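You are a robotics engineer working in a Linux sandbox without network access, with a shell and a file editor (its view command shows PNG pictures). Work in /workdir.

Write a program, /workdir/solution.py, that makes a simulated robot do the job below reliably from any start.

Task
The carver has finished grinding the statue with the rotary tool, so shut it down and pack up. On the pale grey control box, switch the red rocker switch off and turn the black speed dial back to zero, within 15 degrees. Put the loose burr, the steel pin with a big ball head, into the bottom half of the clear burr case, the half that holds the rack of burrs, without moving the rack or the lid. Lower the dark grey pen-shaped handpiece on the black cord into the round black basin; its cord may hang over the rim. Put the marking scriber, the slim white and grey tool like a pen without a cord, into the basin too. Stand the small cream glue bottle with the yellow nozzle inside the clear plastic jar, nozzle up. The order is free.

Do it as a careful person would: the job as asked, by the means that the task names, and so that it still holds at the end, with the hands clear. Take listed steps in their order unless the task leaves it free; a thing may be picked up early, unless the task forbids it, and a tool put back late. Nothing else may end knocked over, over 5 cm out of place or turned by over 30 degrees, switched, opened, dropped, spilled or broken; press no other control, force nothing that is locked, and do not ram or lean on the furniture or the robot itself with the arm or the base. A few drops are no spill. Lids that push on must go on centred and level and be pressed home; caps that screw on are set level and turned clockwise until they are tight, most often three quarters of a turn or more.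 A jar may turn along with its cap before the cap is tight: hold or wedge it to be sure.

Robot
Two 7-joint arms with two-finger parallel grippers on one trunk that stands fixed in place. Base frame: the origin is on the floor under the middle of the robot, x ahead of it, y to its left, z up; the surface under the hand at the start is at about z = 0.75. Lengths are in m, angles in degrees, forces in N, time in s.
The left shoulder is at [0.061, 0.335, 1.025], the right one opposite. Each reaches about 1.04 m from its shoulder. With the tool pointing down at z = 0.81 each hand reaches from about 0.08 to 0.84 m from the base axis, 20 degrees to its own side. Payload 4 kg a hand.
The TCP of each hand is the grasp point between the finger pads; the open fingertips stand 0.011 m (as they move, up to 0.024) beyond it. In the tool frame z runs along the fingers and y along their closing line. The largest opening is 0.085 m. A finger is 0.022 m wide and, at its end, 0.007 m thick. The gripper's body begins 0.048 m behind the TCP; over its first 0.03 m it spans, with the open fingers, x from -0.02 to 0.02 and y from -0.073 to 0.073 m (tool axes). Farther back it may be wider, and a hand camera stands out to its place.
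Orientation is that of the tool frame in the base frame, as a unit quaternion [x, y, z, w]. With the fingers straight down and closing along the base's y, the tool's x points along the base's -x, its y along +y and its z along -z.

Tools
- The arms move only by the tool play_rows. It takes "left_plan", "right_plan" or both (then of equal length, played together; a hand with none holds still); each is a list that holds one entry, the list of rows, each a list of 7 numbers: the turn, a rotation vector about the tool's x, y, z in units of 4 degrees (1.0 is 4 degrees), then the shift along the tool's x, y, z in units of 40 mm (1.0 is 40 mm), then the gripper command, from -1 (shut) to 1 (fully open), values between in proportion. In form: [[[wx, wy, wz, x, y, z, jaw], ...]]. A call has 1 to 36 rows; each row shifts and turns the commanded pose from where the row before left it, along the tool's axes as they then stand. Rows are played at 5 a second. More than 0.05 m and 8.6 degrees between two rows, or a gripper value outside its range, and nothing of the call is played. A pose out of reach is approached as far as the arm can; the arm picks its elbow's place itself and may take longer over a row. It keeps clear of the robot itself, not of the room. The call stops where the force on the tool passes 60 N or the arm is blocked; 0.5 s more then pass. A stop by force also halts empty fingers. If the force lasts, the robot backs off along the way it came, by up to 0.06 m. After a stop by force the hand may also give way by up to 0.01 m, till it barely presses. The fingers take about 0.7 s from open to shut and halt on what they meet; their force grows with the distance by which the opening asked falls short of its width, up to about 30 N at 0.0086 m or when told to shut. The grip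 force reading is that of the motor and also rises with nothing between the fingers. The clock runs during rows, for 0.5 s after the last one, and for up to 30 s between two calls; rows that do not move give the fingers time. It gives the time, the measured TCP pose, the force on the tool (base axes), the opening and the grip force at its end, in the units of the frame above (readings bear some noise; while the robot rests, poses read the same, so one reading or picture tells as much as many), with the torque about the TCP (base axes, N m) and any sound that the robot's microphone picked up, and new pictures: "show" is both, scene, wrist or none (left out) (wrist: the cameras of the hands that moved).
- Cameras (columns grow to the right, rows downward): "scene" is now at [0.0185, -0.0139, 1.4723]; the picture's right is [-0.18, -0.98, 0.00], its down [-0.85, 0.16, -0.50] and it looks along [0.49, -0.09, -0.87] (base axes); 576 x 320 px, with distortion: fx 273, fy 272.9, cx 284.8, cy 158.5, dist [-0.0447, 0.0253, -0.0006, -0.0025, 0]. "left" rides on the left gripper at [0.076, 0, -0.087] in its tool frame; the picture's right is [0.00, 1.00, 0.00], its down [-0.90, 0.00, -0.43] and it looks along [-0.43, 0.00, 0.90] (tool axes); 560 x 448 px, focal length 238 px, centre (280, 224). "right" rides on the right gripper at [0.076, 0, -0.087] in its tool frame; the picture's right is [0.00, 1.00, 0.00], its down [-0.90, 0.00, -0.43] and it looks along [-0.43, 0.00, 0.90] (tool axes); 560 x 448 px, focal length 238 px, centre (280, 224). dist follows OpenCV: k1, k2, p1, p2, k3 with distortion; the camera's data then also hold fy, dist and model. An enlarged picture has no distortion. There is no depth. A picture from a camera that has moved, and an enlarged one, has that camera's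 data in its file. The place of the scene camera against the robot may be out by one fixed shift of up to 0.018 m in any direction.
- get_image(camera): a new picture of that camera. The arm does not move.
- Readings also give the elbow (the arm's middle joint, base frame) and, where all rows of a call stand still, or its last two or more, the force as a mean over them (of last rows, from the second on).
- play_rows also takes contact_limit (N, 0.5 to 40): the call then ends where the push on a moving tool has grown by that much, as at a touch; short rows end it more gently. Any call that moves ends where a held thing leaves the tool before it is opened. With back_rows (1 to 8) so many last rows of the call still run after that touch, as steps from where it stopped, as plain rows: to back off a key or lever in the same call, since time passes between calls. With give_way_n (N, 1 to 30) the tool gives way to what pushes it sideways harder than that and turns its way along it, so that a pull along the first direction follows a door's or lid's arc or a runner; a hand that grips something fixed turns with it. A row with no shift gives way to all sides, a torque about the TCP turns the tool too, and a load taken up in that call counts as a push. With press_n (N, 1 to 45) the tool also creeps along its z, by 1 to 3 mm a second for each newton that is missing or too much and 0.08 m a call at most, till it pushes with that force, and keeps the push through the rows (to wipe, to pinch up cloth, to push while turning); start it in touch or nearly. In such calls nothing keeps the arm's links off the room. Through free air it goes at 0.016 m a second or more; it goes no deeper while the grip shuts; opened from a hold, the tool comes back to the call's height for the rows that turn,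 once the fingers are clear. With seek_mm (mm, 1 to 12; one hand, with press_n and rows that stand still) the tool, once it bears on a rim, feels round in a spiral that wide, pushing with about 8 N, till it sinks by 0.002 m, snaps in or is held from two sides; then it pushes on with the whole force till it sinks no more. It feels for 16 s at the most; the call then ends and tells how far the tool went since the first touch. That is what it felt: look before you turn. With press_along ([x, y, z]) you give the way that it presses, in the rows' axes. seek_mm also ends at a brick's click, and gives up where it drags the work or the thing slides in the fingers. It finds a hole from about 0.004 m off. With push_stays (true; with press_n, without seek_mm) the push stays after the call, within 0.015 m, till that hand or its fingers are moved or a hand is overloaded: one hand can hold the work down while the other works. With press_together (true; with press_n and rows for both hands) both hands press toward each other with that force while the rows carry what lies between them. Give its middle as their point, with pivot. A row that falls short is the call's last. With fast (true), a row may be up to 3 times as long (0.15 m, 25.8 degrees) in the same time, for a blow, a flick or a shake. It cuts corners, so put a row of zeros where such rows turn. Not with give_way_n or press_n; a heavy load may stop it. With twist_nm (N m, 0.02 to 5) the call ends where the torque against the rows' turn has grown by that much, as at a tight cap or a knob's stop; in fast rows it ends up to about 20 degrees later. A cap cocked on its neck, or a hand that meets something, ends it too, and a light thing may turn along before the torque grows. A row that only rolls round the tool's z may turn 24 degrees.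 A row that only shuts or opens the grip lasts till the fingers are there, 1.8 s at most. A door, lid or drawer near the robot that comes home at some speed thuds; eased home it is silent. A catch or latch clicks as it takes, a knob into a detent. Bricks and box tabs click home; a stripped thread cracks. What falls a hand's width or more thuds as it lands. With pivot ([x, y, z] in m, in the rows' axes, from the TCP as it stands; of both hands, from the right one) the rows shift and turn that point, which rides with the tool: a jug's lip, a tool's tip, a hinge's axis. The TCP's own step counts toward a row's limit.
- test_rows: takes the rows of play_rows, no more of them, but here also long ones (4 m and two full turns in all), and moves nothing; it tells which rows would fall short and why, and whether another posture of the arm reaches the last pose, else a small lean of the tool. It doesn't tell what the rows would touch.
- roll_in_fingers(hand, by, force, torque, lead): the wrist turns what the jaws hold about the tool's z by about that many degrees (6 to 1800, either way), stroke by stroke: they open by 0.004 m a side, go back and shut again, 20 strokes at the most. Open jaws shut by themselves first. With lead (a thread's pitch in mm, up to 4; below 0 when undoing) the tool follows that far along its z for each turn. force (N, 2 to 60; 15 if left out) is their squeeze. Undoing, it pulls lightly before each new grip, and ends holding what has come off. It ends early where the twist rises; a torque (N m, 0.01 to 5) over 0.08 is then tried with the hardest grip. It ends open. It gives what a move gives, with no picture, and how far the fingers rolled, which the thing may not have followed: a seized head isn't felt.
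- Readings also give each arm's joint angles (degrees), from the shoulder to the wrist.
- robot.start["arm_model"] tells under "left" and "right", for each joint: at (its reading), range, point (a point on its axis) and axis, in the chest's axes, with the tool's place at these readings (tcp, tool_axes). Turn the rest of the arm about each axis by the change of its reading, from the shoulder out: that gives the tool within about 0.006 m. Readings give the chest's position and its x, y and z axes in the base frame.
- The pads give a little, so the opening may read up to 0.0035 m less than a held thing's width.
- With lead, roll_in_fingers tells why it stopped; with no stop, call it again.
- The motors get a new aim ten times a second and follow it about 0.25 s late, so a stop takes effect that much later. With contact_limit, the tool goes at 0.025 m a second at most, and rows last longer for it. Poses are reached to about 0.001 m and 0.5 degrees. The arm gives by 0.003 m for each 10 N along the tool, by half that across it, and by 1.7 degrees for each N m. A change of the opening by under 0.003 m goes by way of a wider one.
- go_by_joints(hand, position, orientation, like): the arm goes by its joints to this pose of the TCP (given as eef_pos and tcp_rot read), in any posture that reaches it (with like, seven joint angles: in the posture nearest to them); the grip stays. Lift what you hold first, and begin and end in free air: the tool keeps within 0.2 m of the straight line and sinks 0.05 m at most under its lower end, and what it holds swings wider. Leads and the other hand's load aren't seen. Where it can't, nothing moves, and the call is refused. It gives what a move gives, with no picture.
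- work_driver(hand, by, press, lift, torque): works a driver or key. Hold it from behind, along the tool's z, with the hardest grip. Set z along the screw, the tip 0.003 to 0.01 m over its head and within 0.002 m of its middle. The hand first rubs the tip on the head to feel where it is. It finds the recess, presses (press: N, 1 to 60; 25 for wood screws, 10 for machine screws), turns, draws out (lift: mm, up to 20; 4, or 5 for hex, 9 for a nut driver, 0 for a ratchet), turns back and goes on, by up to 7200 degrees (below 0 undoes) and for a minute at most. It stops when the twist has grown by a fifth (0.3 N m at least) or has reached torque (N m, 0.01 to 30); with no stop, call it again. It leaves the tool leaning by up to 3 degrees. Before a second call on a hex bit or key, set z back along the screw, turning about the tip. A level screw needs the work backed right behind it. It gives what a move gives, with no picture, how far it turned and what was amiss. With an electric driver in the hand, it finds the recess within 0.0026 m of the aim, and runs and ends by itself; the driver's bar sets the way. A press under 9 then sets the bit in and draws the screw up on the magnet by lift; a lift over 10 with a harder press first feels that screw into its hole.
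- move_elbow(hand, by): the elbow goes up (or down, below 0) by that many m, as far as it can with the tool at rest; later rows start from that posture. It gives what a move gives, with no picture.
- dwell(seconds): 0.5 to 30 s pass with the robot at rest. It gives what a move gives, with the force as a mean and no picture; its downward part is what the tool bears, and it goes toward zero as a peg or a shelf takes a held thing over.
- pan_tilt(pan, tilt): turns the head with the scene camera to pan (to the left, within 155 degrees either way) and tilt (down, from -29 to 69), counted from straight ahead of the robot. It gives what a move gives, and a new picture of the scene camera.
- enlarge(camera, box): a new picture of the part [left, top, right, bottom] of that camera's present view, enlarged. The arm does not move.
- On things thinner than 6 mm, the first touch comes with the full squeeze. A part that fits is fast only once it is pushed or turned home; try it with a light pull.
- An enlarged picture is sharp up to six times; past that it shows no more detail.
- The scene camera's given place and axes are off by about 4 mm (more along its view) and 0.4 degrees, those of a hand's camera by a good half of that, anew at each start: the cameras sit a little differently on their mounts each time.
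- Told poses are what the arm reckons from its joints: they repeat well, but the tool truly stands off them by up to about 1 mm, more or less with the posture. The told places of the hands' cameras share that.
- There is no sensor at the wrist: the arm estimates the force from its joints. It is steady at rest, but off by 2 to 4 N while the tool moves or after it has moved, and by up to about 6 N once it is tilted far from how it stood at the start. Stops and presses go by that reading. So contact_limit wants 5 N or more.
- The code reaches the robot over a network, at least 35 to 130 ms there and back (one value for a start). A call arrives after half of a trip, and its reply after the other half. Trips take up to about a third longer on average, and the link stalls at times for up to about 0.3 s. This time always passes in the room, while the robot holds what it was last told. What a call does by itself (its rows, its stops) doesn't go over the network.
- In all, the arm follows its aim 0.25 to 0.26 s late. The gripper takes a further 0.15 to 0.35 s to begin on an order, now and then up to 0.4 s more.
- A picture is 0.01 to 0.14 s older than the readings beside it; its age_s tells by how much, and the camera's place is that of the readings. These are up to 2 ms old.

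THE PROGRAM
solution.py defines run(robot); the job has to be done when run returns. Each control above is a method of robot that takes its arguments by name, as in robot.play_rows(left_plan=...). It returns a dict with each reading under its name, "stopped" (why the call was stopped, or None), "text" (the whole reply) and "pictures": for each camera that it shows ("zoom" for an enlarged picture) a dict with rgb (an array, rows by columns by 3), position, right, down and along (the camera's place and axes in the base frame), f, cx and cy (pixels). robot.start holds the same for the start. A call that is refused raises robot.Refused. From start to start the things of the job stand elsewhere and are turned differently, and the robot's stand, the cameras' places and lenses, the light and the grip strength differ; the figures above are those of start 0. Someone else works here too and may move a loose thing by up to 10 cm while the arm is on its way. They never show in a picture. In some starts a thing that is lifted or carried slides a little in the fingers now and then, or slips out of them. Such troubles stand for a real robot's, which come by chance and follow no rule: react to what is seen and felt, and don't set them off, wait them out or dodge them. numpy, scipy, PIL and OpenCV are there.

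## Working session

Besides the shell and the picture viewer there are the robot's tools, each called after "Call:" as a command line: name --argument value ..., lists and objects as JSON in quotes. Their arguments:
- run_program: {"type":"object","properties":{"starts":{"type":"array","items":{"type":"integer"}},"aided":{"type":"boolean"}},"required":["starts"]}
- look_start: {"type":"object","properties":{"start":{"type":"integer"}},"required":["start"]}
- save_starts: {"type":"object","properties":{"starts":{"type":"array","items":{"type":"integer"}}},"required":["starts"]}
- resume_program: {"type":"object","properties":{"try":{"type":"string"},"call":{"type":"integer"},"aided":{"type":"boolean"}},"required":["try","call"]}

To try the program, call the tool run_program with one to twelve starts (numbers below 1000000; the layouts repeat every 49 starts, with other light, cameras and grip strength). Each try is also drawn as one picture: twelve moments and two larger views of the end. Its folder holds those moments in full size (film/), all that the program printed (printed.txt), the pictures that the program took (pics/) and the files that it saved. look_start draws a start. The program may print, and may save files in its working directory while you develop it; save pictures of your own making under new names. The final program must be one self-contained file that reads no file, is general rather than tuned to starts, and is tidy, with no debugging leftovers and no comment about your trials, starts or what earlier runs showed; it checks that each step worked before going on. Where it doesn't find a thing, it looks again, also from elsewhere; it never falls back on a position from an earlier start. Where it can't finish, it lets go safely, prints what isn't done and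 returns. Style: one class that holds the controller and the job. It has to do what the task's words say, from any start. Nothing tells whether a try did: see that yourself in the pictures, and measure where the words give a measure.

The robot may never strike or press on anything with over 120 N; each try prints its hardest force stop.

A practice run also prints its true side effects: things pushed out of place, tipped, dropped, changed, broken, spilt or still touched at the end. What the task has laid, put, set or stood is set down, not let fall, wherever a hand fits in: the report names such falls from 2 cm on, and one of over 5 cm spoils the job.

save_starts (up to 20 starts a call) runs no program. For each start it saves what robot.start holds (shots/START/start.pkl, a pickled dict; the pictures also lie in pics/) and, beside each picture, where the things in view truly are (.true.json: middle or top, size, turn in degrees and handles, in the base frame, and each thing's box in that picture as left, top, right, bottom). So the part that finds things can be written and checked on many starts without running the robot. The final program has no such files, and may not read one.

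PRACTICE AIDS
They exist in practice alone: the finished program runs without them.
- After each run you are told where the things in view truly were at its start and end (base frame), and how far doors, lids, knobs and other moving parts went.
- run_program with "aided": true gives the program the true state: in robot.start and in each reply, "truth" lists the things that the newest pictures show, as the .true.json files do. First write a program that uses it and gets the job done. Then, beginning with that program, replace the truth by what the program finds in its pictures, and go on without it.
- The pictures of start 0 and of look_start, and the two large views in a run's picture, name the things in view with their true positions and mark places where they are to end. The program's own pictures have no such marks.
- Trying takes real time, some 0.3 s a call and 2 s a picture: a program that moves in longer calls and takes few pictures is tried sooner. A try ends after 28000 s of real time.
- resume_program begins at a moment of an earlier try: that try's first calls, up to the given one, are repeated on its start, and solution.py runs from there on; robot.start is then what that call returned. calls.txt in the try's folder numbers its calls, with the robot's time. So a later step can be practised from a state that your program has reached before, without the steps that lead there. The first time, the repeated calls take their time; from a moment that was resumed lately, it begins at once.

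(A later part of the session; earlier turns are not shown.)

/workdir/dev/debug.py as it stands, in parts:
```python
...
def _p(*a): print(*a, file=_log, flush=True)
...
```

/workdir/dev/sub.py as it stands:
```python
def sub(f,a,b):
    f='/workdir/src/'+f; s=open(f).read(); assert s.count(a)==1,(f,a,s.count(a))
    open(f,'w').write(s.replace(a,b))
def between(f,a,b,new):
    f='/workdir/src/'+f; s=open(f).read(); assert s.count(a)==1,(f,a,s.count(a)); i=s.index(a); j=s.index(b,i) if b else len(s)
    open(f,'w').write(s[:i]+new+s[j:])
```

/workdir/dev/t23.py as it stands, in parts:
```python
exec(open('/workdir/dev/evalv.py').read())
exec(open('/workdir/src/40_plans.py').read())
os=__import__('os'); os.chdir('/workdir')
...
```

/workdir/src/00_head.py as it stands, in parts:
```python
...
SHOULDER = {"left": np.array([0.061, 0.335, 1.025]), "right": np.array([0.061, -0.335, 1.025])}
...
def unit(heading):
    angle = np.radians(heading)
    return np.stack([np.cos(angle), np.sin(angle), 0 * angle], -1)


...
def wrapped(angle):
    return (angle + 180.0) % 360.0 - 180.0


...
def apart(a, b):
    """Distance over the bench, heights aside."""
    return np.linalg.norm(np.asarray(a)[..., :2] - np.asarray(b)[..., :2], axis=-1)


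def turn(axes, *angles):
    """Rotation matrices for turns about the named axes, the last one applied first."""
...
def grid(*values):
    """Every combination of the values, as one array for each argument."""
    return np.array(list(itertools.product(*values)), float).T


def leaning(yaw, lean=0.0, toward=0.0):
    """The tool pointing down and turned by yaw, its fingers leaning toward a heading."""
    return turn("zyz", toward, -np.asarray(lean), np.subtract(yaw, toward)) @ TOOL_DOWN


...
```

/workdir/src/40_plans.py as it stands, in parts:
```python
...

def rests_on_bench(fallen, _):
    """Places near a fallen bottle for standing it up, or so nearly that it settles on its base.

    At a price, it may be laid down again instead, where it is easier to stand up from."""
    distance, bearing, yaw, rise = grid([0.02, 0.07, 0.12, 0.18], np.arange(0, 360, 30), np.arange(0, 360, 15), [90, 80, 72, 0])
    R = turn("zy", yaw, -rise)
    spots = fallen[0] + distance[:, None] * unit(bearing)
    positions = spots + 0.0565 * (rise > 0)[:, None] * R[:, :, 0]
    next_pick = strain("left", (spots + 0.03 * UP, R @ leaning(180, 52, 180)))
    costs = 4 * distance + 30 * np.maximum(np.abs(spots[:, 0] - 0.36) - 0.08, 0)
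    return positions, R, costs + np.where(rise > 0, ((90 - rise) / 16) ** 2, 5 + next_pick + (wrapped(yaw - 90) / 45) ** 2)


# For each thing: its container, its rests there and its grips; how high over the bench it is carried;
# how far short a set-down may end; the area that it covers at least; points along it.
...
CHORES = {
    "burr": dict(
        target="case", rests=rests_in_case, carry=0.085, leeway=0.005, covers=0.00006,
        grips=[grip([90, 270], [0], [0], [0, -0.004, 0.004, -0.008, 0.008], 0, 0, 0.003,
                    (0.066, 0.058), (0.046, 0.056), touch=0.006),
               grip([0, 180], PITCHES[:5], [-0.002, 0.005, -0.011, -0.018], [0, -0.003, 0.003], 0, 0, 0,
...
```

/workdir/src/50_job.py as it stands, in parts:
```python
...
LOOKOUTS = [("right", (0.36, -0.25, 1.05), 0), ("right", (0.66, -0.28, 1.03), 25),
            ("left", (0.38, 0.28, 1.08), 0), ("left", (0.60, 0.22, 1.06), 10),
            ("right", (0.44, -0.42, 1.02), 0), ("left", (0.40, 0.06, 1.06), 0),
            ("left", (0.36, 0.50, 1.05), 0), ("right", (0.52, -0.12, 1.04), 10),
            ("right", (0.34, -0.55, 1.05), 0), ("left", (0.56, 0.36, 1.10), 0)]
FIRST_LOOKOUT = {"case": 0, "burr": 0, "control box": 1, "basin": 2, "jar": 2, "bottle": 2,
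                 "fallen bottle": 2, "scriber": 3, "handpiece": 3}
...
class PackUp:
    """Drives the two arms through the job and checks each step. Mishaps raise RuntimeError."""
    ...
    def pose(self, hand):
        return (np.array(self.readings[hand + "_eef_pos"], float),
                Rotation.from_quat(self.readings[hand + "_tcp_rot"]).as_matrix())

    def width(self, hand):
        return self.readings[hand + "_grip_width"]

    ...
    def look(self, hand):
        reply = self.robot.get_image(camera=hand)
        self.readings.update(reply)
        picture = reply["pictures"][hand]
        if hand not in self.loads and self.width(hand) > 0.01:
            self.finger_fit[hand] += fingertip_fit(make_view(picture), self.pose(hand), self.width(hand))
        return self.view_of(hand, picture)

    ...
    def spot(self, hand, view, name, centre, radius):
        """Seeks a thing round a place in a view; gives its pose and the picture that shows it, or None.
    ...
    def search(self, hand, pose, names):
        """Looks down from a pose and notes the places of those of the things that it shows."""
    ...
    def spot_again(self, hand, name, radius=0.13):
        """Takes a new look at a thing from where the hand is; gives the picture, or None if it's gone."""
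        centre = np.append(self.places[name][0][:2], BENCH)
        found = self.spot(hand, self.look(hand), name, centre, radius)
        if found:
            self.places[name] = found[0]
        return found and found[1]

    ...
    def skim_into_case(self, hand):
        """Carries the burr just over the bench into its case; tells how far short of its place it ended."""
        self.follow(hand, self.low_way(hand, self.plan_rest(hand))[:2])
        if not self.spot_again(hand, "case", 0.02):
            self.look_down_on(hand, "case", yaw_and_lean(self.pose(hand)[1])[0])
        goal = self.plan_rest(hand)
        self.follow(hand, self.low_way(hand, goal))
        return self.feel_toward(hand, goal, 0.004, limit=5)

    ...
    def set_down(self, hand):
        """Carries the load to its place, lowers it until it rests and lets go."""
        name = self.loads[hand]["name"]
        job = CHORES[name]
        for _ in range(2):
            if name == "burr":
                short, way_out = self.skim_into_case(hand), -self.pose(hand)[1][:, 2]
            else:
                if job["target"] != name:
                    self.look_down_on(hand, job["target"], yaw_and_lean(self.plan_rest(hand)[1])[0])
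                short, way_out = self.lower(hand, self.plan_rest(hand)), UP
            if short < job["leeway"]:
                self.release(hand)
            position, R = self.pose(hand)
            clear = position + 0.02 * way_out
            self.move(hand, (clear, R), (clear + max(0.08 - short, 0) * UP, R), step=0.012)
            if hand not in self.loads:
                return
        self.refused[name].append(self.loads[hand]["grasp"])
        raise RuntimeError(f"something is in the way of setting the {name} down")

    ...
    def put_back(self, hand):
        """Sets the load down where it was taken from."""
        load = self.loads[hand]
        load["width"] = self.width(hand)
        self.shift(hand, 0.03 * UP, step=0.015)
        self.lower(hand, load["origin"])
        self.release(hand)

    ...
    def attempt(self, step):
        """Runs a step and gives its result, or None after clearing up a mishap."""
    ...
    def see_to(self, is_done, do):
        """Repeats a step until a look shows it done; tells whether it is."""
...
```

```bash
cd /workdir/dev; python3 - <<'E'
from sub import *
between('40_plans.py','def rests_on_bench','# For each thing: its','''def rests_on_bench(fallen, _):
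    """Places near a fallen bottle for standing it up, or so nearly that it settles on its base.

    At a price it may be laid down again instead, pointing outward beside the left arm, where that is easy."""
    distance, bearing, yaw, rise = grid([0.02, 0.07, 0.12, 0.18], range(0, 360, 30), range(0, 360, 15), [90, 80, 72, 0])
    R = turn("zy", yaw, -rise)
    spots = fallen[0] + distance[:, None] * unit(bearing)
    positions = spots + 0.0565 * (rise > 0)[:, None] * R[:, :, 0]
    lying = 4.5 + (wrapped(yaw - 90) / 40) ** 2 + 10 * apart(spots, (0.33, 0.47))
    costs = 4 * distance + 30 * np.maximum(np.abs(spots[:, 0] - 0.36) - 0.08, 0)
    return positions, R, costs + np.where(rise > 0, ((90 - rise) / 16) ** 2, lying)


''')
sub('50_job.py','''        if not self.spot_again(hand, "case", 0.02):
''','''        if not self.spot(hand, self.look(hand), "case", self.places["case"][0], 0.004):
''')
sub('50_job.py','''        self.refused[name].append(self.loads[hand]["grasp"])
        raise RuntimeError(f"something is in the way of setting''','''        raise RuntimeError(f"something is in the way of setting''')
sub('50_job.py','''        load["width"] = self.width(hand)
''','''        load["width"] = self.width(hand)
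        self.refused[load["name"]].append(load["grasp"])
''')
E
time python3 t23.py 0 49 | awk '{n=gsub(/\|/,"|"); print n, $NF}' | sort | uniq -c; python3 t23.py 0 49 | grep -v 'UP' | sed 's/ sp0\.[0-9]*//g'
cat > drops.py <<'E'


# ---- DEV ONLY: lets each thing fall once on its way, to exercise the recovery
def _drop_harness(names, only=None):
    old_play, old_init = PackUp.play, PackUp.__init__
    def init(s, robot):
        old_init(s, robot); s.rng = np.random.default_rng(int(abs(robot.start['pictures']['scene']['rgb'].astype(int).sum())))
        s.drop_at = {n: s.rng.uniform(*r) for n, r in names.items()}; s.carried = {n: 0.0 for n in names}
    def play(s, hand, poses, **o):
        load = s.loads.get(hand)
        if load and load['name'] in s.drop_at:
            n = load['name']; here = s.pose(hand)[0]
            for k, (p, _) in enumerate(poses):
                s.carried[n] += np.linalg.norm(p - here); here = p
                if s.carried[n] > s.drop_at[n]:
                    del s.drop_at[n]; old_play(s, hand, poses[:k] or poses[:1], **o)
                    _p(f"  DROP {n} at {np.round(s.pose(hand)[0], 3)}")
                    s.opening[hand] = min(s.width(hand) + 0.012, .085); old_play(s, hand, (poses[k:] + poses[-1:] * 4)[:4])
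                    s.opening[hand] = 0.0; old_play(s, hand, [s.pose(hand)] * 2)
                    return 'dropped'
        return old_play(s, hand, poses, **o)
    PackUp.play, PackUp.__init__ = play, init
    if only:
        def run_only(s):
            for number in sorted({FIRST_LOOKOUT[x] for n in only for x in (n, CHORES[n]['target'])} | {2}):
                hand, position, lean = LOOKOUTS[number]
                s.search(hand, (np.array(position), leaning(180, lean)), [n for n, f in FIRST_LOOKOUT.items() if f == number and n != 'fallen bottle'])
            for n in only: print(n, s.see_to(functools.partial(s.is_stowed, n), functools.partial(s.stow, n)))
            for hand in SHOULDER: s.attempt(functools.partial(s.park, hand))
        PackUp.run = run_only
E
echo "_drop_harness({'bottle': (0.06, 0.16)}, ['bottle'])" > d_bottle.py; cd ..; dev/build.sh dev dev/drops.py dev/d_bottle.py
```

```text
      2 1 UP0
      7 1 UP10
     16 1 UP18
     15 2 UP10
      1 2 UP18
1354 linesTraceback (most recent call last):
  File "/workdir/dev/t23.py", line 10, in <module>
    c,h=true(T,n); P[n]=(c,turn('z',h))
        ~~~~^^^^^
  File "<string>", line 7, in true
KeyError: 'plastic jar'

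real	0m5.205s
user	0m4.496s
sys	0m0.878s
Traceback (most recent call last):
  File "/workdir/dev/t23.py", line 10, in <module>
    c,h=true(T,n); P[n]=(c,turn('z',h))
        ~~~~^^^^^
  File "<string>", line 7, in true
KeyError: 'plastic jar'
```

Call:
run_program --starts '[0,1,2,4,7,15,18,27]'

```text
start 0: the program ran to its end; ended at 466 s after 205 calls; force stops 0; side effects: none; picture: runs/014_start0/film.png
truly, at the start (base frame, m): power switch middle [0.739, -0.316, 0.842], turned to 14.0 degrees (shut -14.0, open 14.0); speed dial middle [0.799, -0.35, 0.853], turned to 150.0 degrees (shut 0.0, open 270.0); round burr middle [0.386, -0.39, 0.753], turned -90.0 degrees; burr case top [0.3, -0.291, 0.754], turned -4.0 degrees; rotary handpiece middle [0.676, 0.231, 0.763], turned 126.0 degrees; black rubber basin top [0.34, -0.01, 0.754], turned -90.0 degrees; marking scriber middle [0.506, 0.213, 0.759], turned 98.0 degrees; glue bottle middle [0.233, 0.228, 0.799], turned -176.0 degrees; plastic jar top [0.4, 0.27, 0.753], turned -90.0 degrees; plastic jar middle [0.4, 0.27, 0.797], turned -90.0 degrees; black rubber basin middle [0.34, -0.01, 0.786], turned -90.0 degrees; burr case lid middle [0.295, -0.368, 0.753], turned to 180.0 degrees (shut 0.0, open 180.0); collet ring middle [0.676, 0.231, 0.763], turned to -0.0 degrees (shut 0.0, open 60.0); drum burr middle [0.308, -0.3, 0.781], turned -4.0 degrees; flame burr middle [0.331, -0.302, 0.781], turned -4.0 degrees; cone burr middle [0.268, -0.297, 0.781], turned -4.0 degrees
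truly, at the end (base frame, m): power switch middle [0.739, -0.316, 0.842], turned to 14.0 degrees (shut -14.0, open 14.0); speed dial middle [0.799, -0.35, 0.853], turned to 150.0 degrees (shut 0.0, open 270.0); round burr middle [0.386, -0.39, 0.753], turned -90.0 degrees; burr case top [0.3, -0.291, 0.754], turned -4.0 degrees; rotary handpiece middle [0.676, 0.231, 0.763], turned 126.0 degrees; black rubber basin top [0.34, -0.01, 0.754], turned -90.0 degrees; marking scriber middle [0.506, 0.213, 0.759], turned 98.0 degrees; glue bottle middle [0.403, 0.271, 0.803], turned -158.0 degrees; plastic jar top [0.4, 0.27, 0.753], turned -90.0 degrees; plastic jar middle [0.4, 0.27, 0.797], turned -90.0 degrees; burr case lid middle [0.295, -0.368, 0.753], turned to 180.0 degrees (shut 0.0, open 180.0); large whetstone middle [0.58, -0.58, 0.764], turned -10.0 degrees; whetstone soaking trough middle [0.56, -0.675, 0.777], turned 0.0 degrees; ball burr middle [0.343, -0.303, 0.779], turned -4.0 degrees; flame burr middle [0.331, -0.302, 0.781], turned -4.0 degrees; needle burr middle [0.349, -0.303, 0.781], turned -4.0 degrees
truly, parts that move: power switch turns from -14 (shut) to 14 (open) degrees: 14 at the start, 14 to 14 on the way, 14 at the end; speed dial turns from 0 (shut) to 270 (open) degrees: 150 at the start, 150 to 150 on the way, 150 at the end; burr case lid turns from 0 (shut) to 180 (open) degrees: 180 at the start, 180 to 180 on the way, 180 at the end; collet ring turns from 0 (shut) to 60 (open) degrees: -0 at the start, -0 to -0 on the way, -0 at the end; burr rack turns from 0 (shut) to 75 (open) degrees: 72.1 at the start, 72.1 to 72.1 on the way, 72.1 at the end
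Mishap: the bottle has slipped.
Mishap: the fingers missed the fallen bottle.
Mishap: the fallen bottle keeps moving.
Mishap: the fallen bottle keeps moving.
Mishap: the fallen bottle keeps moving.
Mishap: the right arm can't get there.
Mishap: the right arm can't get there.
bottle True

start 1: the program ran to its end; ended at 160 s after 94 calls; force stops 0; side effects: none; picture: runs/014_start1/film.png
truly, at the start (base frame, m): power switch middle [0.739, -0.266, 0.842], turned to 14.0 degrees (shut -14.0, open 14.0); speed dial middle [0.799, -0.3, 0.853], turned to 150.0 degrees (shut 0.0, open 270.0); round burr middle [0.386, -0.34, 0.753], turned -90.0 degrees; burr case top [0.265, -0.246, 0.754], turned -66.0 degrees; rotary handpiece middle [0.676, 0.281, 0.763], turned 126.0 degrees; black rubber basin top [0.34, 0.04, 0.754], turned -90.0 degrees; marking scriber middle [0.506, 0.263, 0.759], turned 98.0 degrees; glue bottle middle [0.23, 0.259, 0.799], turned -179.0 degrees; plastic jar top [0.4, 0.32, 0.753], turned -90.0 degrees; plastic jar middle [0.4, 0.32, 0.797], turned -90.0 degrees; collet ring middle [0.676, 0.281, 0.763], turned to -0.0 degrees (shut 0.0, open 60.0); black rubber basin middle [0.34, 0.04, 0.786], turned -90.0 degrees; rough prop block middle [0.689, 0.486, 0.772], turned -149.0 degrees; whetstone soaking trough middle [0.56, -0.625, 0.777], turned 0.0 degrees; small lead plug middle [0.755, 0.082, 0.753], turned 82.0 degrees; needle burr middle [0.277, -0.294, 0.781], turned -67.0 degrees
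truly, at the end (base frame, m): power switch middle [0.739, -0.266, 0.842], turned to 14.0 degrees (shut -14.0, open 14.0); speed dial middle [0.799, -0.3, 0.853], turned to 150.0 degrees (shut 0.0, open 270.0); round burr middle [0.386, -0.34, 0.753], turned -90.0 degrees; burr case top [0.265, -0.246, 0.754], turned -66.0 degrees; rotary handpiece middle [0.676, 0.281, 0.763], turned 126.0 degrees; black rubber basin top [0.34, 0.04, 0.754], turned -90.0 degrees; marking scriber middle [0.506, 0.263, 0.759], turned 98.0 degrees; glue bottle middle [0.402, 0.321, 0.803], turned 116.0 degrees; plastic jar top [0.4, 0.32, 0.753], turned -90.0 degrees; plastic jar middle [0.4, 0.32, 0.797], turned -90.0 degrees; whetstone soaking trough middle [0.56, -0.625, 0.777], turned 0.0 degrees; large whetstone middle [0.58, -0.53, 0.764], turned -10.0 degrees; drum burr middle [0.261, -0.257, 0.781], turned -66.0 degrees; rough prop block middle [0.689, 0.486, 0.772], turned -149.0 degrees; burr rack middle [0.252, -0.251, 0.765], turned to 72.1 degrees (shut 0.0, open 75.0); rough prop block middle [0.659, 0.649, 0.772], turned -143.0 degrees
truly, parts that move: power switch turns from -14 (shut) to 14 (open) degrees: 14 at the start, 14 to 14 on the way, 14 at the end; speed dial turns from 0 (shut) to 270 (open) degrees: 150 at the start, 150 to 150 on the way, 150 at the end; collet ring turns from 0 (shut) to 60 (open) degrees: -0 at the start, -0 to -0 on the way, -0 at the end; burr rack turns from 0 (shut) to 75 (open) degrees: 72.1 at the start, 72.1 to 72.1 on the way, 72.1 at the end
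Mishap: the bottle has slipped.
bottle True

start 2: the program ran to its end; ended at 139 s after 87 calls; force stops 0; side effects: none; picture: runs/014_start2/film.png
truly, at the start (base frame, m): power switch middle [0.739, -0.316, 0.842], turned to 14.0 degrees (shut -14.0, open 14.0); speed dial middle [0.799, -0.35, 0.853], turned to 150.0 degrees (shut 0.0, open 270.0); round burr middle [0.386, -0.39, 0.753], turned -90.0 degrees; burr case top [0.345, -0.241, 0.754], turned 84.0 degrees; rotary handpiece middle [0.676, 0.231, 0.763], turned 126.0 degrees; black rubber basin top [0.34, -0.01, 0.754], turned -90.0 degrees; marking scriber middle [0.506, 0.213, 0.759], turned 98.0 degrees; glue bottle middle [0.381, 0.354, 0.799], turned -121.0 degrees; plastic jar top [0.4, 0.27, 0.753], turned -90.0 degrees; plastic jar middle [0.4, 0.27, 0.797], turned -90.0 degrees; black rubber basin middle [0.34, -0.01, 0.786], turned -90.0 degrees; whetstone soaking trough middle [0.56, -0.675, 0.777], turned 0.0 degrees; drum burr middle [0.35, -0.291, 0.781], turned 82.0 degrees; collet ring middle [0.676, 0.231, 0.763], turned to -0.0 degrees (shut 0.0, open 60.0); large whetstone middle [0.58, -0.58, 0.764], turned -10.0 degrees
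truly, at the end (base frame, m): speed dial middle [0.799, -0.35, 0.853], turned to 150.0 degrees (shut 0.0, open 270.0); round burr middle [0.386, -0.39, 0.753], turned -90.0 degrees; burr case top [0.345, -0.241, 0.754], turned 84.0 degrees; rotary handpiece middle [0.676, 0.231, 0.763], turned 126.0 degrees; black rubber basin top [0.34, -0.01, 0.754], turned -90.0 degrees; marking scriber middle [0.506, 0.213, 0.759], turned 98.0 degrees; glue bottle middle [0.402, 0.271, 0.803], turned 97.0 degrees; plastic jar middle [0.4, 0.27, 0.797], turned -90.0 degrees; large whetstone middle [0.58, -0.58, 0.764], turned -10.0 degrees; whetstone soaking trough middle [0.56, -0.675, 0.777], turned 0.0 degrees; drum burr middle [0.35, -0.291, 0.781], turned 82.0 degrees; ball burr middle [0.351, -0.285, 0.779], turned 82.0 degrees; cone burr middle [0.352, -0.273, 0.781], turned 84.0 degrees; flame burr middle [0.353, -0.268, 0.778], turned 84.0 degrees; drum burr middle [0.354, -0.263, 0.777], turned 83.0 degrees; ball burr middle [0.355, -0.257, 0.776], turned 82.0 degrees
truly, parts that move: power switch turns from -14 (shut) to 14 (open) degrees: 14 at the start, 14 to 14 on the way, 14 at the end; speed dial turns from 0 (shut) to 270 (open) degrees: 150 at the start, 150 to 150 on the way, 150 at the end; collet ring turns from 0 (shut) to 60 (open) degrees: -0 at the start, -0 to -0 on the way, -0 at the end; burr rack turns from 0 (shut) to 75 (open) degrees: 75 at the start, 75 to 75 on the way, 75 at the end; burr case lid turns from 0 (shut) to 180 (open) degrees: 175.8 at the start, 175.8 to 175.8 on the way, 175.8 at the end
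Mishap: the bottle has slipped.
Mishap: the fingers missed the fallen bottle.
bottle True

start 4: the program ran to its end; ended at 54 s after 56 calls; force stops 0; side effects: none; picture: runs/014_start4/film.png
truly, at the start (base frame, m): power switch middle [0.739, -0.266, 0.842], turned to 14.0 degrees (shut -14.0, open 14.0); speed dial middle [0.799, -0.3, 0.853], turned to 150.0 degrees (shut 0.0, open 270.0); round burr middle [0.386, -0.34, 0.753], turned -90.0 degrees; burr case top [0.224, -0.191, 0.754], turned -85.0 degrees; rotary handpiece middle [0.676, 0.281, 0.763], turned 126.0 degrees; black rubber basin top [0.34, 0.04, 0.754], turned -90.0 degrees; marking scriber middle [0.506, 0.263, 0.759], turned 98.0 degrees; glue bottle middle [0.313, 0.232, 0.799], turned 26.0 degrees; plastic jar top [0.4, 0.32, 0.753], turned -90.0 degrees; plastic jar middle [0.4, 0.32, 0.797], turned -90.0 degrees; black rubber basin middle [0.34, 0.04, 0.786], turned -90.0 degrees; whetstone soaking trough middle [0.56, -0.625, 0.777], turned 0.0 degrees; large whetstone middle [0.58, -0.53, 0.764], turned -10.0 degrees; collet ring middle [0.676, 0.281, 0.763], turned to -0.0 degrees (shut 0.0, open 60.0)
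truly, at the end (base frame, m): power switch middle [0.739, -0.266, 0.842], turned to 14.0 degrees (shut -14.0, open 14.0); speed dial middle [0.799, -0.3, 0.853], turned to 150.0 degrees (shut 0.0, open 270.0); round burr middle [0.386, -0.34, 0.753], turned -90.0 degrees; burr case top [0.224, -0.191, 0.754], turned -85.0 degrees; rotary handpiece middle [0.676, 0.281, 0.763], turned 126.0 degrees; black rubber basin top [0.34, 0.04, 0.754], turned -90.0 degrees; marking scriber middle [0.506, 0.263, 0.759], turned 98.0 degrees; glue bottle middle [0.398, 0.235, 0.768], turned 94.0 degrees; plastic jar top [0.4, 0.32, 0.753], turned -90.0 degrees; plastic jar middle [0.4, 0.32, 0.797], turned -90.0 degrees; whetstone soaking trough middle [0.56, -0.625, 0.777], turned 0.0 degrees; large whetstone middle [0.58, -0.53, 0.764], turned -10.0 degrees; rough prop block middle [0.689, 0.486, 0.772], turned -149.0 degrees; rough prop block middle [0.659, 0.649, 0.772], turned -143.0 degrees
truly, parts that move: power switch turns from -14 (shut) to 14 (open) degrees: 14 at the start, 14 to 14 on the way, 14 at the end; speed dial turns from 0 (shut) to 270 (open) degrees: 150 at the start, 150 to 150 on the way, 150 at the end; collet ring turns from 0 (shut) to 60 (open) degrees: -0 at the start, -0 to -0 on the way, -0 at the end
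Mishap: the bottle has slipped.
Mishap: the fallen bottle can't be got at.
Mishap: the fallen bottle can't be got at.
Mishap: the fallen bottle can't be got at.
Mishap: the fallen bottle can't be got at.
Mishap: the fallen bottle can't be got at.
Mishap: the fallen bottle can't be got at.
Mishap: the fallen bottle can't be got at.
Mishap: the fallen bottle can't be got at.
Mishap: the fallen bottle can't be got at.
bottle False

start 7: the program ran to its end; ended at 125 s after 71 calls; force stops 0; side effects: none; picture: runs/014_start7/film.png
truly, at the start (base frame, m): power switch middle [0.789, -0.266, 0.842], turned to 14.0 degrees (shut -14.0, open 14.0); speed dial middle [0.849, -0.3, 0.853], turned to 150.0 degrees (shut 0.0, open 270.0); round burr middle [0.436, -0.34, 0.753], turned -90.0 degrees; burr case top [0.332, -0.177, 0.754], turned -57.0 degrees; rotary handpiece middle [0.726, 0.281, 0.763], turned 126.0 degrees; black rubber basin top [0.39, 0.04, 0.754], turned -90.0 degrees; marking scriber middle [0.556, 0.263, 0.759], turned 98.0 degrees; glue bottle middle [0.323, 0.492, 0.799], turned -85.0 degrees; plastic jar top [0.45, 0.32, 0.753], turned -90.0 degrees; plastic jar middle [0.45, 0.32, 0.797], turned -90.0 degrees; black rubber basin middle [0.39, 0.04, 0.786], turned -90.0 degrees; collet ring middle [0.726, 0.281, 0.763], turned to -0.0 degrees (shut 0.0, open 60.0); whetstone soaking trough middle [0.61, -0.625, 0.777], turned 0.0 degrees
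truly, at the end (base frame, m): power switch middle [0.789, -0.266, 0.842], turned to 14.0 degrees (shut -14.0, open 14.0); speed dial middle [0.849, -0.3, 0.853], turned to 150.0 degrees (shut 0.0, open 270.0); round burr middle [0.436, -0.34, 0.753], turned -90.0 degrees; burr case top [0.332, -0.177, 0.754], turned -57.0 degrees; rotary handpiece middle [0.726, 0.281, 0.763], turned 126.0 degrees; black rubber basin top [0.39, 0.04, 0.754], turned -90.0 degrees; marking scriber middle [0.556, 0.263, 0.759], turned 98.0 degrees; glue bottle middle [0.452, 0.321, 0.803], turned 130.0 degrees; plastic jar middle [0.45, 0.32, 0.797], turned -90.0 degrees; whetstone soaking trough middle [0.61, -0.625, 0.777], turned 0.0 degrees; large whetstone middle [0.63, -0.53, 0.764], turned -10.0 degrees; needle burr middle [0.351, -0.223, 0.781], turned -57.0 degrees; ball burr middle [0.347, -0.218, 0.779], turned -57.0 degrees
truly, parts that move: power switch turns from -14 (shut) to 14 (open) degrees: 14 at the start, 14 to 14 on the way, 14 at the end; speed dial turns from 0 (shut) to 270 (open) degrees: 150 at the start, 150 to 150 on the way, 150 at the end; collet ring turns from 0 (shut) to 60 (open) degrees: -0 at the start, -0 to -0 on the way, -0 at the end
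Mishap: the bottle has slipped.
bottle True

start 15: the program ran to its end; ended at 295 s after 169 calls; force stops 0; side effects: none; picture: runs/014_start15/film.png
truly, at the start (base frame, m): power switch middle [0.739, -0.266, 0.842], turned to 14.0 degrees (shut -14.0, open 14.0); speed dial middle [0.799, -0.3, 0.853], turned to 150.0 degrees (shut 0.0, open 270.0); round burr middle [0.386, -0.34, 0.753], turned -90.0 degrees; burr case top [0.25, -0.269, 0.754], turned 27.0 degrees; rotary handpiece middle [0.676, 0.281, 0.763], turned 126.0 degrees; black rubber basin top [0.34, 0.04, 0.754], turned -90.0 degrees; marking scriber middle [0.506, 0.263, 0.759], turned 98.0 degrees; glue bottle middle [0.299, 0.288, 0.799], turned -44.0 degrees; plastic jar top [0.4, 0.32, 0.753], turned -90.0 degrees; plastic jar middle [0.4, 0.32, 0.797], turned -90.0 degrees; black rubber basin middle [0.34, 0.04, 0.786], turned -90.0 degrees; drum burr middle [0.262, -0.273, 0.781], turned 27.0 degrees; handpiece cord middle [0.609, -0.079, 0.753]; handpiece rest middle [0.56, -0.3, 0.765], turned -90.0 degrees; drum burr middle [0.237, -0.287, 0.777], turned 27.0 degrees; burr rack middle [0.257, -0.282, 0.765], turned to 72.1 degrees (shut 0.0, open 75.0)
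truly, at the end (base frame, m): power switch middle [0.739, -0.266, 0.842], turned to 14.0 degrees (shut -14.0, open 14.0); speed dial middle [0.799, -0.3, 0.853], turned to 150.0 degrees (shut 0.0, open 270.0); round burr middle [0.386, -0.34, 0.753], turned -90.0 degrees; burr case top [0.25, -0.269, 0.754], turned 27.0 degrees; rotary handpiece middle [0.676, 0.281, 0.763], turned 126.0 degrees; black rubber basin top [0.34, 0.04, 0.754], turned -90.0 degrees; marking scriber middle [0.506, 0.263, 0.759], turned 98.0 degrees; glue bottle middle [0.401, 0.32, 0.803], turned -63.0 degrees; plastic jar middle [0.4, 0.32, 0.797], turned -90.0 degrees; whetstone soaking trough middle [0.56, -0.625, 0.777], turned 0.0 degrees; large whetstone middle [0.58, -0.53, 0.764], turned -10.0 degrees; burr case lid middle [0.285, -0.338, 0.753], turned to 180.0 degrees (shut 0.0, open 180.0); drum burr middle [0.21, -0.299, 0.781], turned 27.0 degrees; cone burr middle [0.226, -0.291, 0.781], turned 27.0 degrees; ball burr middle [0.216, -0.297, 0.778], turned 27.0 degrees; drum burr middle [0.237, -0.287, 0.777], turned 27.0 degrees
truly, parts that move: power switch turns from -14 (shut) to 14 (open) degrees: 14 at the start, 14 to 14 on the way, 14 at the end; speed dial turns from 0 (shut) to 270 (open) degrees: 150 at the start, 150 to 150 on the way, 150 at the end; burr rack turns from 0 (shut) to 75 (open) degrees: 72.1 at the start, 72.1 to 72.1 on the way, 72.1 at the end; burr case lid turns from 0 (shut) to 180 (open) degrees: 180 at the start, 180 to 180 on the way, 180 at the end; collet ring turns from 0 (shut) to 60 (open) degrees: -0 at the start, -0 to -0 on the way, -0 at the end
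Mishap: the bottle has slipped.
Mishap: the fingers missed the fallen bottle.
bottle True

start 18: the program ran to its end; ended at 71 s after 48 calls; force stops 0; side effects: none; picture: runs/014_start18/film.png
truly, at the start (base frame, m): power switch middle [0.789, -0.266, 0.842], turned to 14.0 degrees (shut -14.0, open 14.0); speed dial middle [0.849, -0.3, 0.853], turned to 150.0 degrees (shut 0.0, open 270.0); round burr middle [0.436, -0.34, 0.753], turned -90.0 degrees; burr case top [0.342, -0.284, 0.754], turned -95.0 degrees; rotary handpiece middle [0.726, 0.281, 0.763], turned 126.0 degrees; black rubber basin top [0.39, 0.04, 0.754], turned -90.0 degrees; marking scriber middle [0.556, 0.263, 0.759], turned 98.0 degrees; glue bottle middle [0.438, 0.447, 0.799], turned 164.0 degrees; plastic jar top [0.45, 0.32, 0.753], turned -90.0 degrees; plastic jar middle [0.45, 0.32, 0.797], turned -90.0 degrees; black rubber basin middle [0.39, 0.04, 0.786], turned -90.0 degrees; ball burr middle [0.329, -0.327, 0.779], turned -95.0 degrees; drum burr middle [0.328, -0.321, 0.776], turned -95.0 degrees; flame burr middle [0.331, -0.315, 0.781], turned -95.0 degrees; drum burr middle [0.333, -0.292, 0.781], turned -95.0 degrees; needle burr middle [0.334, -0.275, 0.781], turned -95.0 degrees
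truly, at the end (base frame, m): power switch middle [0.789, -0.266, 0.842], turned to 14.0 degrees (shut -14.0, open 14.0); speed dial middle [0.849, -0.3, 0.853], turned to 150.0 degrees (shut 0.0, open 270.0); round burr middle [0.436, -0.34, 0.753], turned -90.0 degrees; burr case top [0.342, -0.284, 0.754], turned -95.0 degrees; rotary handpiece middle [0.726, 0.281, 0.763], turned 126.0 degrees; black rubber basin top [0.39, 0.04, 0.754], turned -90.0 degrees; marking scriber middle [0.556, 0.263, 0.759], turned 98.0 degrees; glue bottle middle [0.452, 0.32, 0.803], turned 157.0 degrees; plastic jar middle [0.45, 0.32, 0.797], turned -90.0 degrees; drum burr middle [0.333, -0.292, 0.781], turned -95.0 degrees; whetstone soaking trough middle [0.61, -0.625, 0.777], turned 0.0 degrees; large whetstone middle [0.63, -0.53, 0.764], turned -10.0 degrees; burr rack middle [0.328, -0.283, 0.765], turned to 72.1 degrees (shut 0.0, open 75.0); burr case middle [0.342, -0.284, 0.756], turned -95.0 degrees; burr case lid middle [0.265, -0.277, 0.753], turned to 180.0 degrees (shut 0.0, open 180.0)
truly, parts that move: power switch turns from -14 (shut) to 14 (open) degrees: 14 at the start, 14 to 14 on the way, 14 at the end; speed dial turns from 0 (shut) to 270 (open) degrees: 150 at the start, 150 to 150 on the way, 150 at the end; collet ring turns from 0 (shut) to 60 (open) degrees: -0 at the start, -0 to -0 on the way, -0 at the end; burr rack turns from 0 (shut) to 75 (open) degrees: 72.1 at the start, 72.1 to 72.1 on the way, 72.1 at the end; burr case lid turns from 0 (shut) to 180 (open) degrees: 180 at the start, 180 to 180 on the way, 180 at the end
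Mishap: the bottle has slipped.
bottle True

start 27: the program ran to its end; ended at 125 s after 70 calls; force stops 0; side effects: none; picture: runs/014_start27/film.png
truly, at the start (base frame, m): power switch middle [0.739, -0.216, 0.842], turned to 14.0 degrees (shut -14.0, open 14.0); speed dial middle [0.799, -0.25, 0.853], turned to 150.0 degrees (shut 0.0, open 270.0); round burr middle [0.386, -0.29, 0.753], turned -90.0 degrees; burr case top [0.248, -0.107, 0.754], turned -120.0 degrees; rotary handpiece middle [0.677, 0.331, 0.763], turned 126.0 degrees; black rubber basin top [0.34, 0.09, 0.754], turned -90.0 degrees; marking scriber middle [0.506, 0.313, 0.759], turned 98.0 degrees; glue bottle middle [0.23, 0.377, 0.799], turned -33.0 degrees; plastic jar top [0.4, 0.37, 0.753], turned -90.0 degrees; plastic jar middle [0.4, 0.37, 0.797], turned -90.0 degrees; black rubber basin middle [0.34, 0.09, 0.786], turned -90.0 degrees; drum burr middle [0.265, -0.06, 0.781], turned -119.0 degrees; cone burr middle [0.256, -0.075, 0.781], turned -119.0 degrees; ball burr middle [0.261, -0.064, 0.778], turned -119.0 degrees; drum burr middle [0.249, -0.084, 0.777], turned -120.0 degrees; drum burr middle [0.236, -0.11, 0.781], turned -120.0 degrees
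truly, at the end (base frame, m): power switch middle [0.739, -0.216, 0.842], turned to 14.0 degrees (shut -14.0, open 14.0); speed dial middle [0.799, -0.25, 0.853], turned to 150.0 degrees (shut 0.0, open 270.0); round burr middle [0.386, -0.29, 0.753], turned -90.0 degrees; burr case top [0.248, -0.107, 0.754], turned -120.0 degrees; rotary handpiece middle [0.677, 0.331, 0.763], turned 126.0 degrees; black rubber basin top [0.34, 0.09, 0.754], turned -90.0 degrees; marking scriber middle [0.506, 0.313, 0.759], turned 98.0 degrees; glue bottle middle [0.401, 0.37, 0.803], turned -128.0 degrees; plastic jar middle [0.4, 0.37, 0.797], turned -90.0 degrees; whetstone soaking trough middle [0.56, -0.575, 0.777], turned 0.0 degrees; large whetstone middle [0.58, -0.48, 0.764], turned -10.0 degrees; rough prop block middle [0.689, 0.536, 0.772], turned -149.0 degrees
truly, parts that move: power switch turns from -14 (shut) to 14 (open) degrees: 14 at the start, 14 to 14 on the way, 14 at the end; speed dial turns from 0 (shut) to 270 (open) degrees: 150 at the start, 150 to 150 on the way, 150 at the end; collet ring turns from 0 (shut) to 60 (open) degrees: -0 at the start, -0 to -0 on the way, -0 at the end; burr case lid turns from 0 (shut) to 180 (open) degrees: 180 at the start, 180 to 180 on the way, 180 at the end; burr rack turns from 0 (shut) to 75 (open) degrees: 72.1 at the start, 72.1 to 72.1 on the way, 72.1 at the end
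Mishap: the bottle has slipped.
bottle True
```

```bash
cd /workdir/runs; for s in 0 15; do echo == $s; cut -c1-150 014_start$s/log.txt | grep -v 'get_image\|enlarge' | awk '/DROP/{f=1} f' | grep 'DROP\|SPOT.*bottle\|PLAN\|^!stow\|<lower\|reach\| g2[0-9]\.[0-9] .*XX\|<pick' | sed 's/ cal.*//' | head -60; done
```

```text
== 0
  DROP bottle at [0.256 0.233 0.948]
!stow RuntimeError the bottle has slipped
  SPOT bottle #24 [] NONE
  SPOT bottle #27 [0.58 z0.41] NONE
  SPOT fallen bottle #28 [0.82 0.54 0.49 0.36 z0.97] at [0.3179, 0.1339, 0.75] h-63
  PLAN left 0.04 9.2
  PLAN right 0.04 7.9
  SPOT fallen bottle #32 [0.49 0.40 0.71 z0.66] at [0.3134, 0.1384, 0.75] h-65
!stow RuntimeError the fingers missed the fallen bottle
  SPOT bottle #42 [] NONE
  PLAN left 0.04 9.2
  PLAN right 0.04 8.1
  SPOT fallen bottle #46 [0.72 0.43 0.72 z0.69] at [0.3147, 0.1376, 0.75] h-66
<pick right
<lower -0.00039987423483700546
  SPOT bottle #61 [] NONE
  SPOT bottle #63 [] NONE
  SPOT fallen bottle #64 [0.78 0.41 z0.88] at [0.281, 0.1898, 0.75] h89
  PLAN left 0.04 2.5
  SPOT fallen bottle #67 [0.70 0.69 0.60 0.56 0.59 0.59 z0.68] at [0.2768, 0.2099, 0.75] h96
  PLAN left 0.04 9.2
  PLAN right 0.04 2.4
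  SPOT fallen bottle #71 [0.78 0.41 0.36 0.41 0.34 0.42 z0.80] at [0.2776, 0.1933, 0.75] h90
  PLAN left 0.04 2.6
  SPOT fallen bottle #75 [0.69 0.70 0.65 0.60 0.54 0.59 z0.70] at [0.2768, 0.2114, 0.75] h96
  PLAN left 0.04 9.2
  PLAN right 0.04 2.4
  SPOT fallen bottle #79 [0.80 0.51 0.41 0.33 0.36 0.40 z0.80] at [0.278, 0.1928, 0.75] h89
!stow RuntimeError the fallen bottle keeps moving
  SPOT bottle #84 [] NONE
  PLAN left 0.04 2.6
  SPOT fallen bottle #87 [0.69 0.65 0.70 0.60 0.53 0.58 z0.61] at [0.2776, 0.1646, 0.75] h94
  PLAN left 0.04 9.0
  PLAN right 0.04 2.4
  SPOT fallen bottle #91 [0.76 0.35 0.51 0.53 0.31 0.36 z0.79] at [0.2776, 0.1934, 0.75] h89
  PLAN left 0.04 2.6
  SPOT fallen bottle #96 [0.70 0.65 0.71 0.60 0.62 0.56 z0.65] at [0.278, 0.1659, 0.75] h95
  PLAN left 0.04 9.0
  PLAN right 0.04 2.3
  SPOT fallen bottle #100 [0.81 0.32 0.42 0.35 0.32 0.40 z0.80] at [0.2778, 0.1929, 0.75] h89
!stow RuntimeError the fallen bottle keeps moving
  SPOT bottle #106 [] NONE
  PLAN left 0.04 2.6
  SPOT fallen bottle #109 [0.68 0.63 0.70 0.65 0.59 0.60 z0.60] at [0.2773, 0.1679, 0.75] h95
  PLAN left 0.04 9.1
  PLAN right 0.04 2.5
  SPOT fallen bottle #113 [0.78 0.37 0.32 0.43 0.33 0.41 z0.80] at [0.2776, 0.1929, 0.75] h90
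  PLAN left 0.04 2.6
  SPOT fallen bottle #118 [0.66 0.65 0.72 0.62 0.56 0.63 z0.64] at [0.2773, 0.1698, 0.75] h94
  PLAN left 0.04 9.1
  PLAN right 0.04 2.6
  SPOT fallen bottle #122 [0.83 0.73 0.33 0.37 0.29 0.47 z0.80] at [0.2776, 0.1928, 0.75] h89
!stow RuntimeError the fallen bottle keeps moving
  SPOT bottle #128 [] NONE
  PLAN left 0.04 2.6
  SPOT fallen bottle #131 [0.65 0.71 0.64 0.61 0.69 0.62 z0.64] at [0.2778, 0.1671, 0.75] h94
  PLAN left 0.04 9.1
  PLAN right 0.04 2.5
  SPOT fallen bottle #135 [0.80 0.52 0.36 0.24 0.40 0.43 z0.79] at [0.2778, 0.1928, 0.75] h89
  PLAN left 0.04 2.6
== 15
  DROP bottle at [0.298 0.287 0.922]
!stow RuntimeError the bottle has slipped
  SPOT bottle #24 [] NONE
  SPOT bottle #26 [0.47] NONE
  SPOT fallen bottle #27 [0.78 z0.95] at [0.3611, 0.2009, 0.75] h-56
  PLAN left 0.04 9.0
  PLAN right 0.04 7.5
  SPOT fallen bottle #31 [0.82 0.33 0.82 z0.74] at [0.3582, 0.2024, 0.75] h-57
<pick right
<lower 9.996888917085389e-05
  SPOT bottle #46 [] NONE
  SPOT bottle #48 [] NONE
  SPOT fallen bottle #49 [0.76 0.23 z0.87] at [0.2712, 0.3508, 0.75] h90
  PLAN left 0.04 2.6
  SPOT fallen bottle #52 [0.65 0.54 0.54 0.49 0.40 0.53 z0.71] at [0.2702, 0.3208, 0.75] h95
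  PLAN left 0.04 2.6
  SPOT fallen bottle #55 [0.68 0.67 0.57 0.51 0.30 0.70 z0.69] at [0.2697, 0.3285, 0.75] h92
!stow RuntimeError the fingers missed the fallen bottle
  SPOT bottle #64 [] NONE
  PLAN left 0.04 5.6
  SPOT fallen bottle #67 [0.76 0.64 0.35 z0.74] at [0.2695, 0.3488, 0.75] h91
  PLAN left 0.04 5.4
  SPOT fallen bottle #70 [0.72 0.66 0.72 z0.71] at [0.2702, 0.3485, 0.75] h90
<pick left
<lower -0.0006000182441263657
  SPOT bottle #84 [] NONE
  SPOT bottle #86 [] NONE
  SPOT fallen bottle #87 [0.77 0.33 0.32 0.42 z0.93] at [0.3308, 0.4448, 0.75] h90
  PLAN left 0.04 4.7
  SPOT fallen bottle #90 [0.76 0.40 0.76 z0.87] at [0.3311, 0.4453, 0.75] h90
<pick left
<lower -0.00040017521934554434
  SPOT bottle #104 [] NONE
  SPOT bottle #106 [] NONE
  SPOT fallen bottle #107 [0.76 0.43 z0.93] at [0.3328, 0.4568, 0.75] h91
  PLAN left 0.04 4.7
  SPOT fallen bottle #110 [0.74 0.50 0.76 z0.88] at [0.3324, 0.4576, 0.75] h90
<pick left
<lower -0.000702671757242479
  SPOT bottle #124 [] NONE
  SPOT bottle #126 [] NONE
  SPOT fallen bottle #127 [0.74 0.43 z0.93] at [0.3331, 0.4695, 0.75] h90
  PLAN left 0.04 4.8
  SPOT fallen bottle #130 [0.76 0.67 0.62 0.45 0.77 z0.74] at [0.3333, 0.4675, 0.75] h90
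<pick left
<lower 0.004948675850056539
  SPOT bottle #144 [] NONE
  SPOT bottle #147 [0.80 z0.87] at [0.4078, 0.6381, 0.75] h0
  SPOT fallen bottle #147 [0.45] NONE
  PLAN left 0.04 0.0
  SPOT bottle #150 [0.80 0.80 z0.91] at [0.4081, 0.6376, 0.75] h0
<pick left
<lower -0.0002002183446291328
  SPOT bottle #167 [z0.95 z0.95 z0.95] at [0.4011, 0.3205, 0.754] h-45
```

```bash
cd /workdir/runs; grep -B3 'out of reach' 014_start0/log.txt | cut -c1-260 | grep '#'; grep 'SPOT fallen' 014_start4/log.txt | cut -c1-100 | head -2; for s in 1 2 7 18 27; do echo == $s; cut -c1-150 014_start$s/log.txt | awk '/DROP/{f=1} f' | grep 'SPOT.*bottle.* at\|<lower' | sed 's/ cal.*//; s/\[[^]]*\] at//; s/  SPOT//' | cut -c1-52 | tr '\n' ';'; echo; done
```

```text
  #135 enlarge {'camera': 'right', 'box': [232, 92, 372, 204]} 
  SPOT fallen bottle #135 [0.80 0.52 0.36 0.24 0.40 0.43 z0.79] at [0.2778, 0.1928, 0.75] h89 cal [-2.0, -2.8, 3.0]
  #136 t=310.1 r23 [0.2557, 0.1788, 0.927] y-85 l32 F[0.2, -1.1, 0.1] w0.0407 g0.1 q[78, 65, 14, 27, 0, 118, 27]  right hand out of reach, approached as far as the arm can: row 2 (row 2: joint 6 at its end (1 is at the shoulder); short by 0.003 m and 0.0 degre
  #148 t=338.4 l21 [0.3598, 0.5001, 1.0705] y-180 l0 F[-0.2, -2.8, 0.0] w0.0396 g0.1 q[-23, 5, 8, 97, -1, 78, 31] 
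  #149 t=343.9 r23 [0.2608, 0.1728, 0.9293] y-89 l32 F[1.6, -0.6, 0.0] w0.0407 g0.0 q[73, 65, -4, 28, 14, 118, 19]  right hand out of reach, approached as far as the arm can: row 20 (row 20: joint 6 at its end (1 is at the shoulder); short by 0.005 m and 1.0 d
  SPOT fallen bottle #27 [0.90 0.44 0.38 0.39 0.32 z0.95] at [0.4052, 0.2353, 0.75] h3 cal [0.4, 0.0
== 1
 fallen bottle #27  [0.3217, 0.2812, 0.75] h12; fallen bottle #30  [0.3194, 0.2796, 0.75] h11;<lower -0.0014988003879727874; fallen bottle #48  [0.3229, 0.4525, 0.75] h90; fallen bottle #56  [0.3227, 0.4526, 0.75] h90;<lower -0.0006180658749443957; bottle #73  [0.3934, 0.6134, 0.75] h0; bottle #76  [0.3937, 0.6132, 0.75] h0;<lower 0.0011021447294382591; bottle #93  [0.4026, 0.3219, 0.754] h-45;
== 2
 fallen bottle #27  [0.4012, 0.4138, 0.75] h74; fallen bottle #30  [0.3912, 0.3846, 0.75] h78; fallen bottle #33  [0.3935, 0.3909, 0.75] h76; fallen bottle #45  [0.3977, 0.4088, 0.75] h75; fallen bottle #48  [0.3975, 0.4083, 0.75] h74;<lower 0.006193194079267439; bottle #66  [0.3722, 0.4117, 0.75] h0; bottle #69  [0.3729, 0.4114, 0.75] h0;<lower -6.682552711190226e-07; bottle #86  [0.4012, 0.2712, 0.754] h0;
== 7
 fallen bottle #28  [0.347, 0.3279, 0.75] h-102; fallen bottle #32  [0.3465, 0.3294, 0.75] h-102;<lower 0.006260112447574406; bottle #50  [0.291, 0.3167, 0.75] h0; bottle #53  [0.29, 0.3163, 0.75] h0;<lower 9.999954243589126e-05; bottle #70  [0.4522, 0.3209, 0.754] h0;
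== 18
 bottle #27  [0.438, 0.4475, 0.75] h0; bottle #30  [0.4378, 0.447, 0.75] h0;<lower -0.0003981256911957942; bottle #47  [0.4512, 0.3201, 0.754] h0;
== 27
 fallen bottle #27  [0.2369, 0.285, 0.75] h-84; fallen bottle #31  [0.2365, 0.287, 0.75] h-84;<lower 0.007873269386574955; bottle #49  [0.3032, 0.236, 0.75] h0; bottle #52  [0.3042, 0.237, 0.75] h0;<lower 5.566803628065387e-07; bottle #69  [0.3996, 0.3707, 0.754] h45;
```

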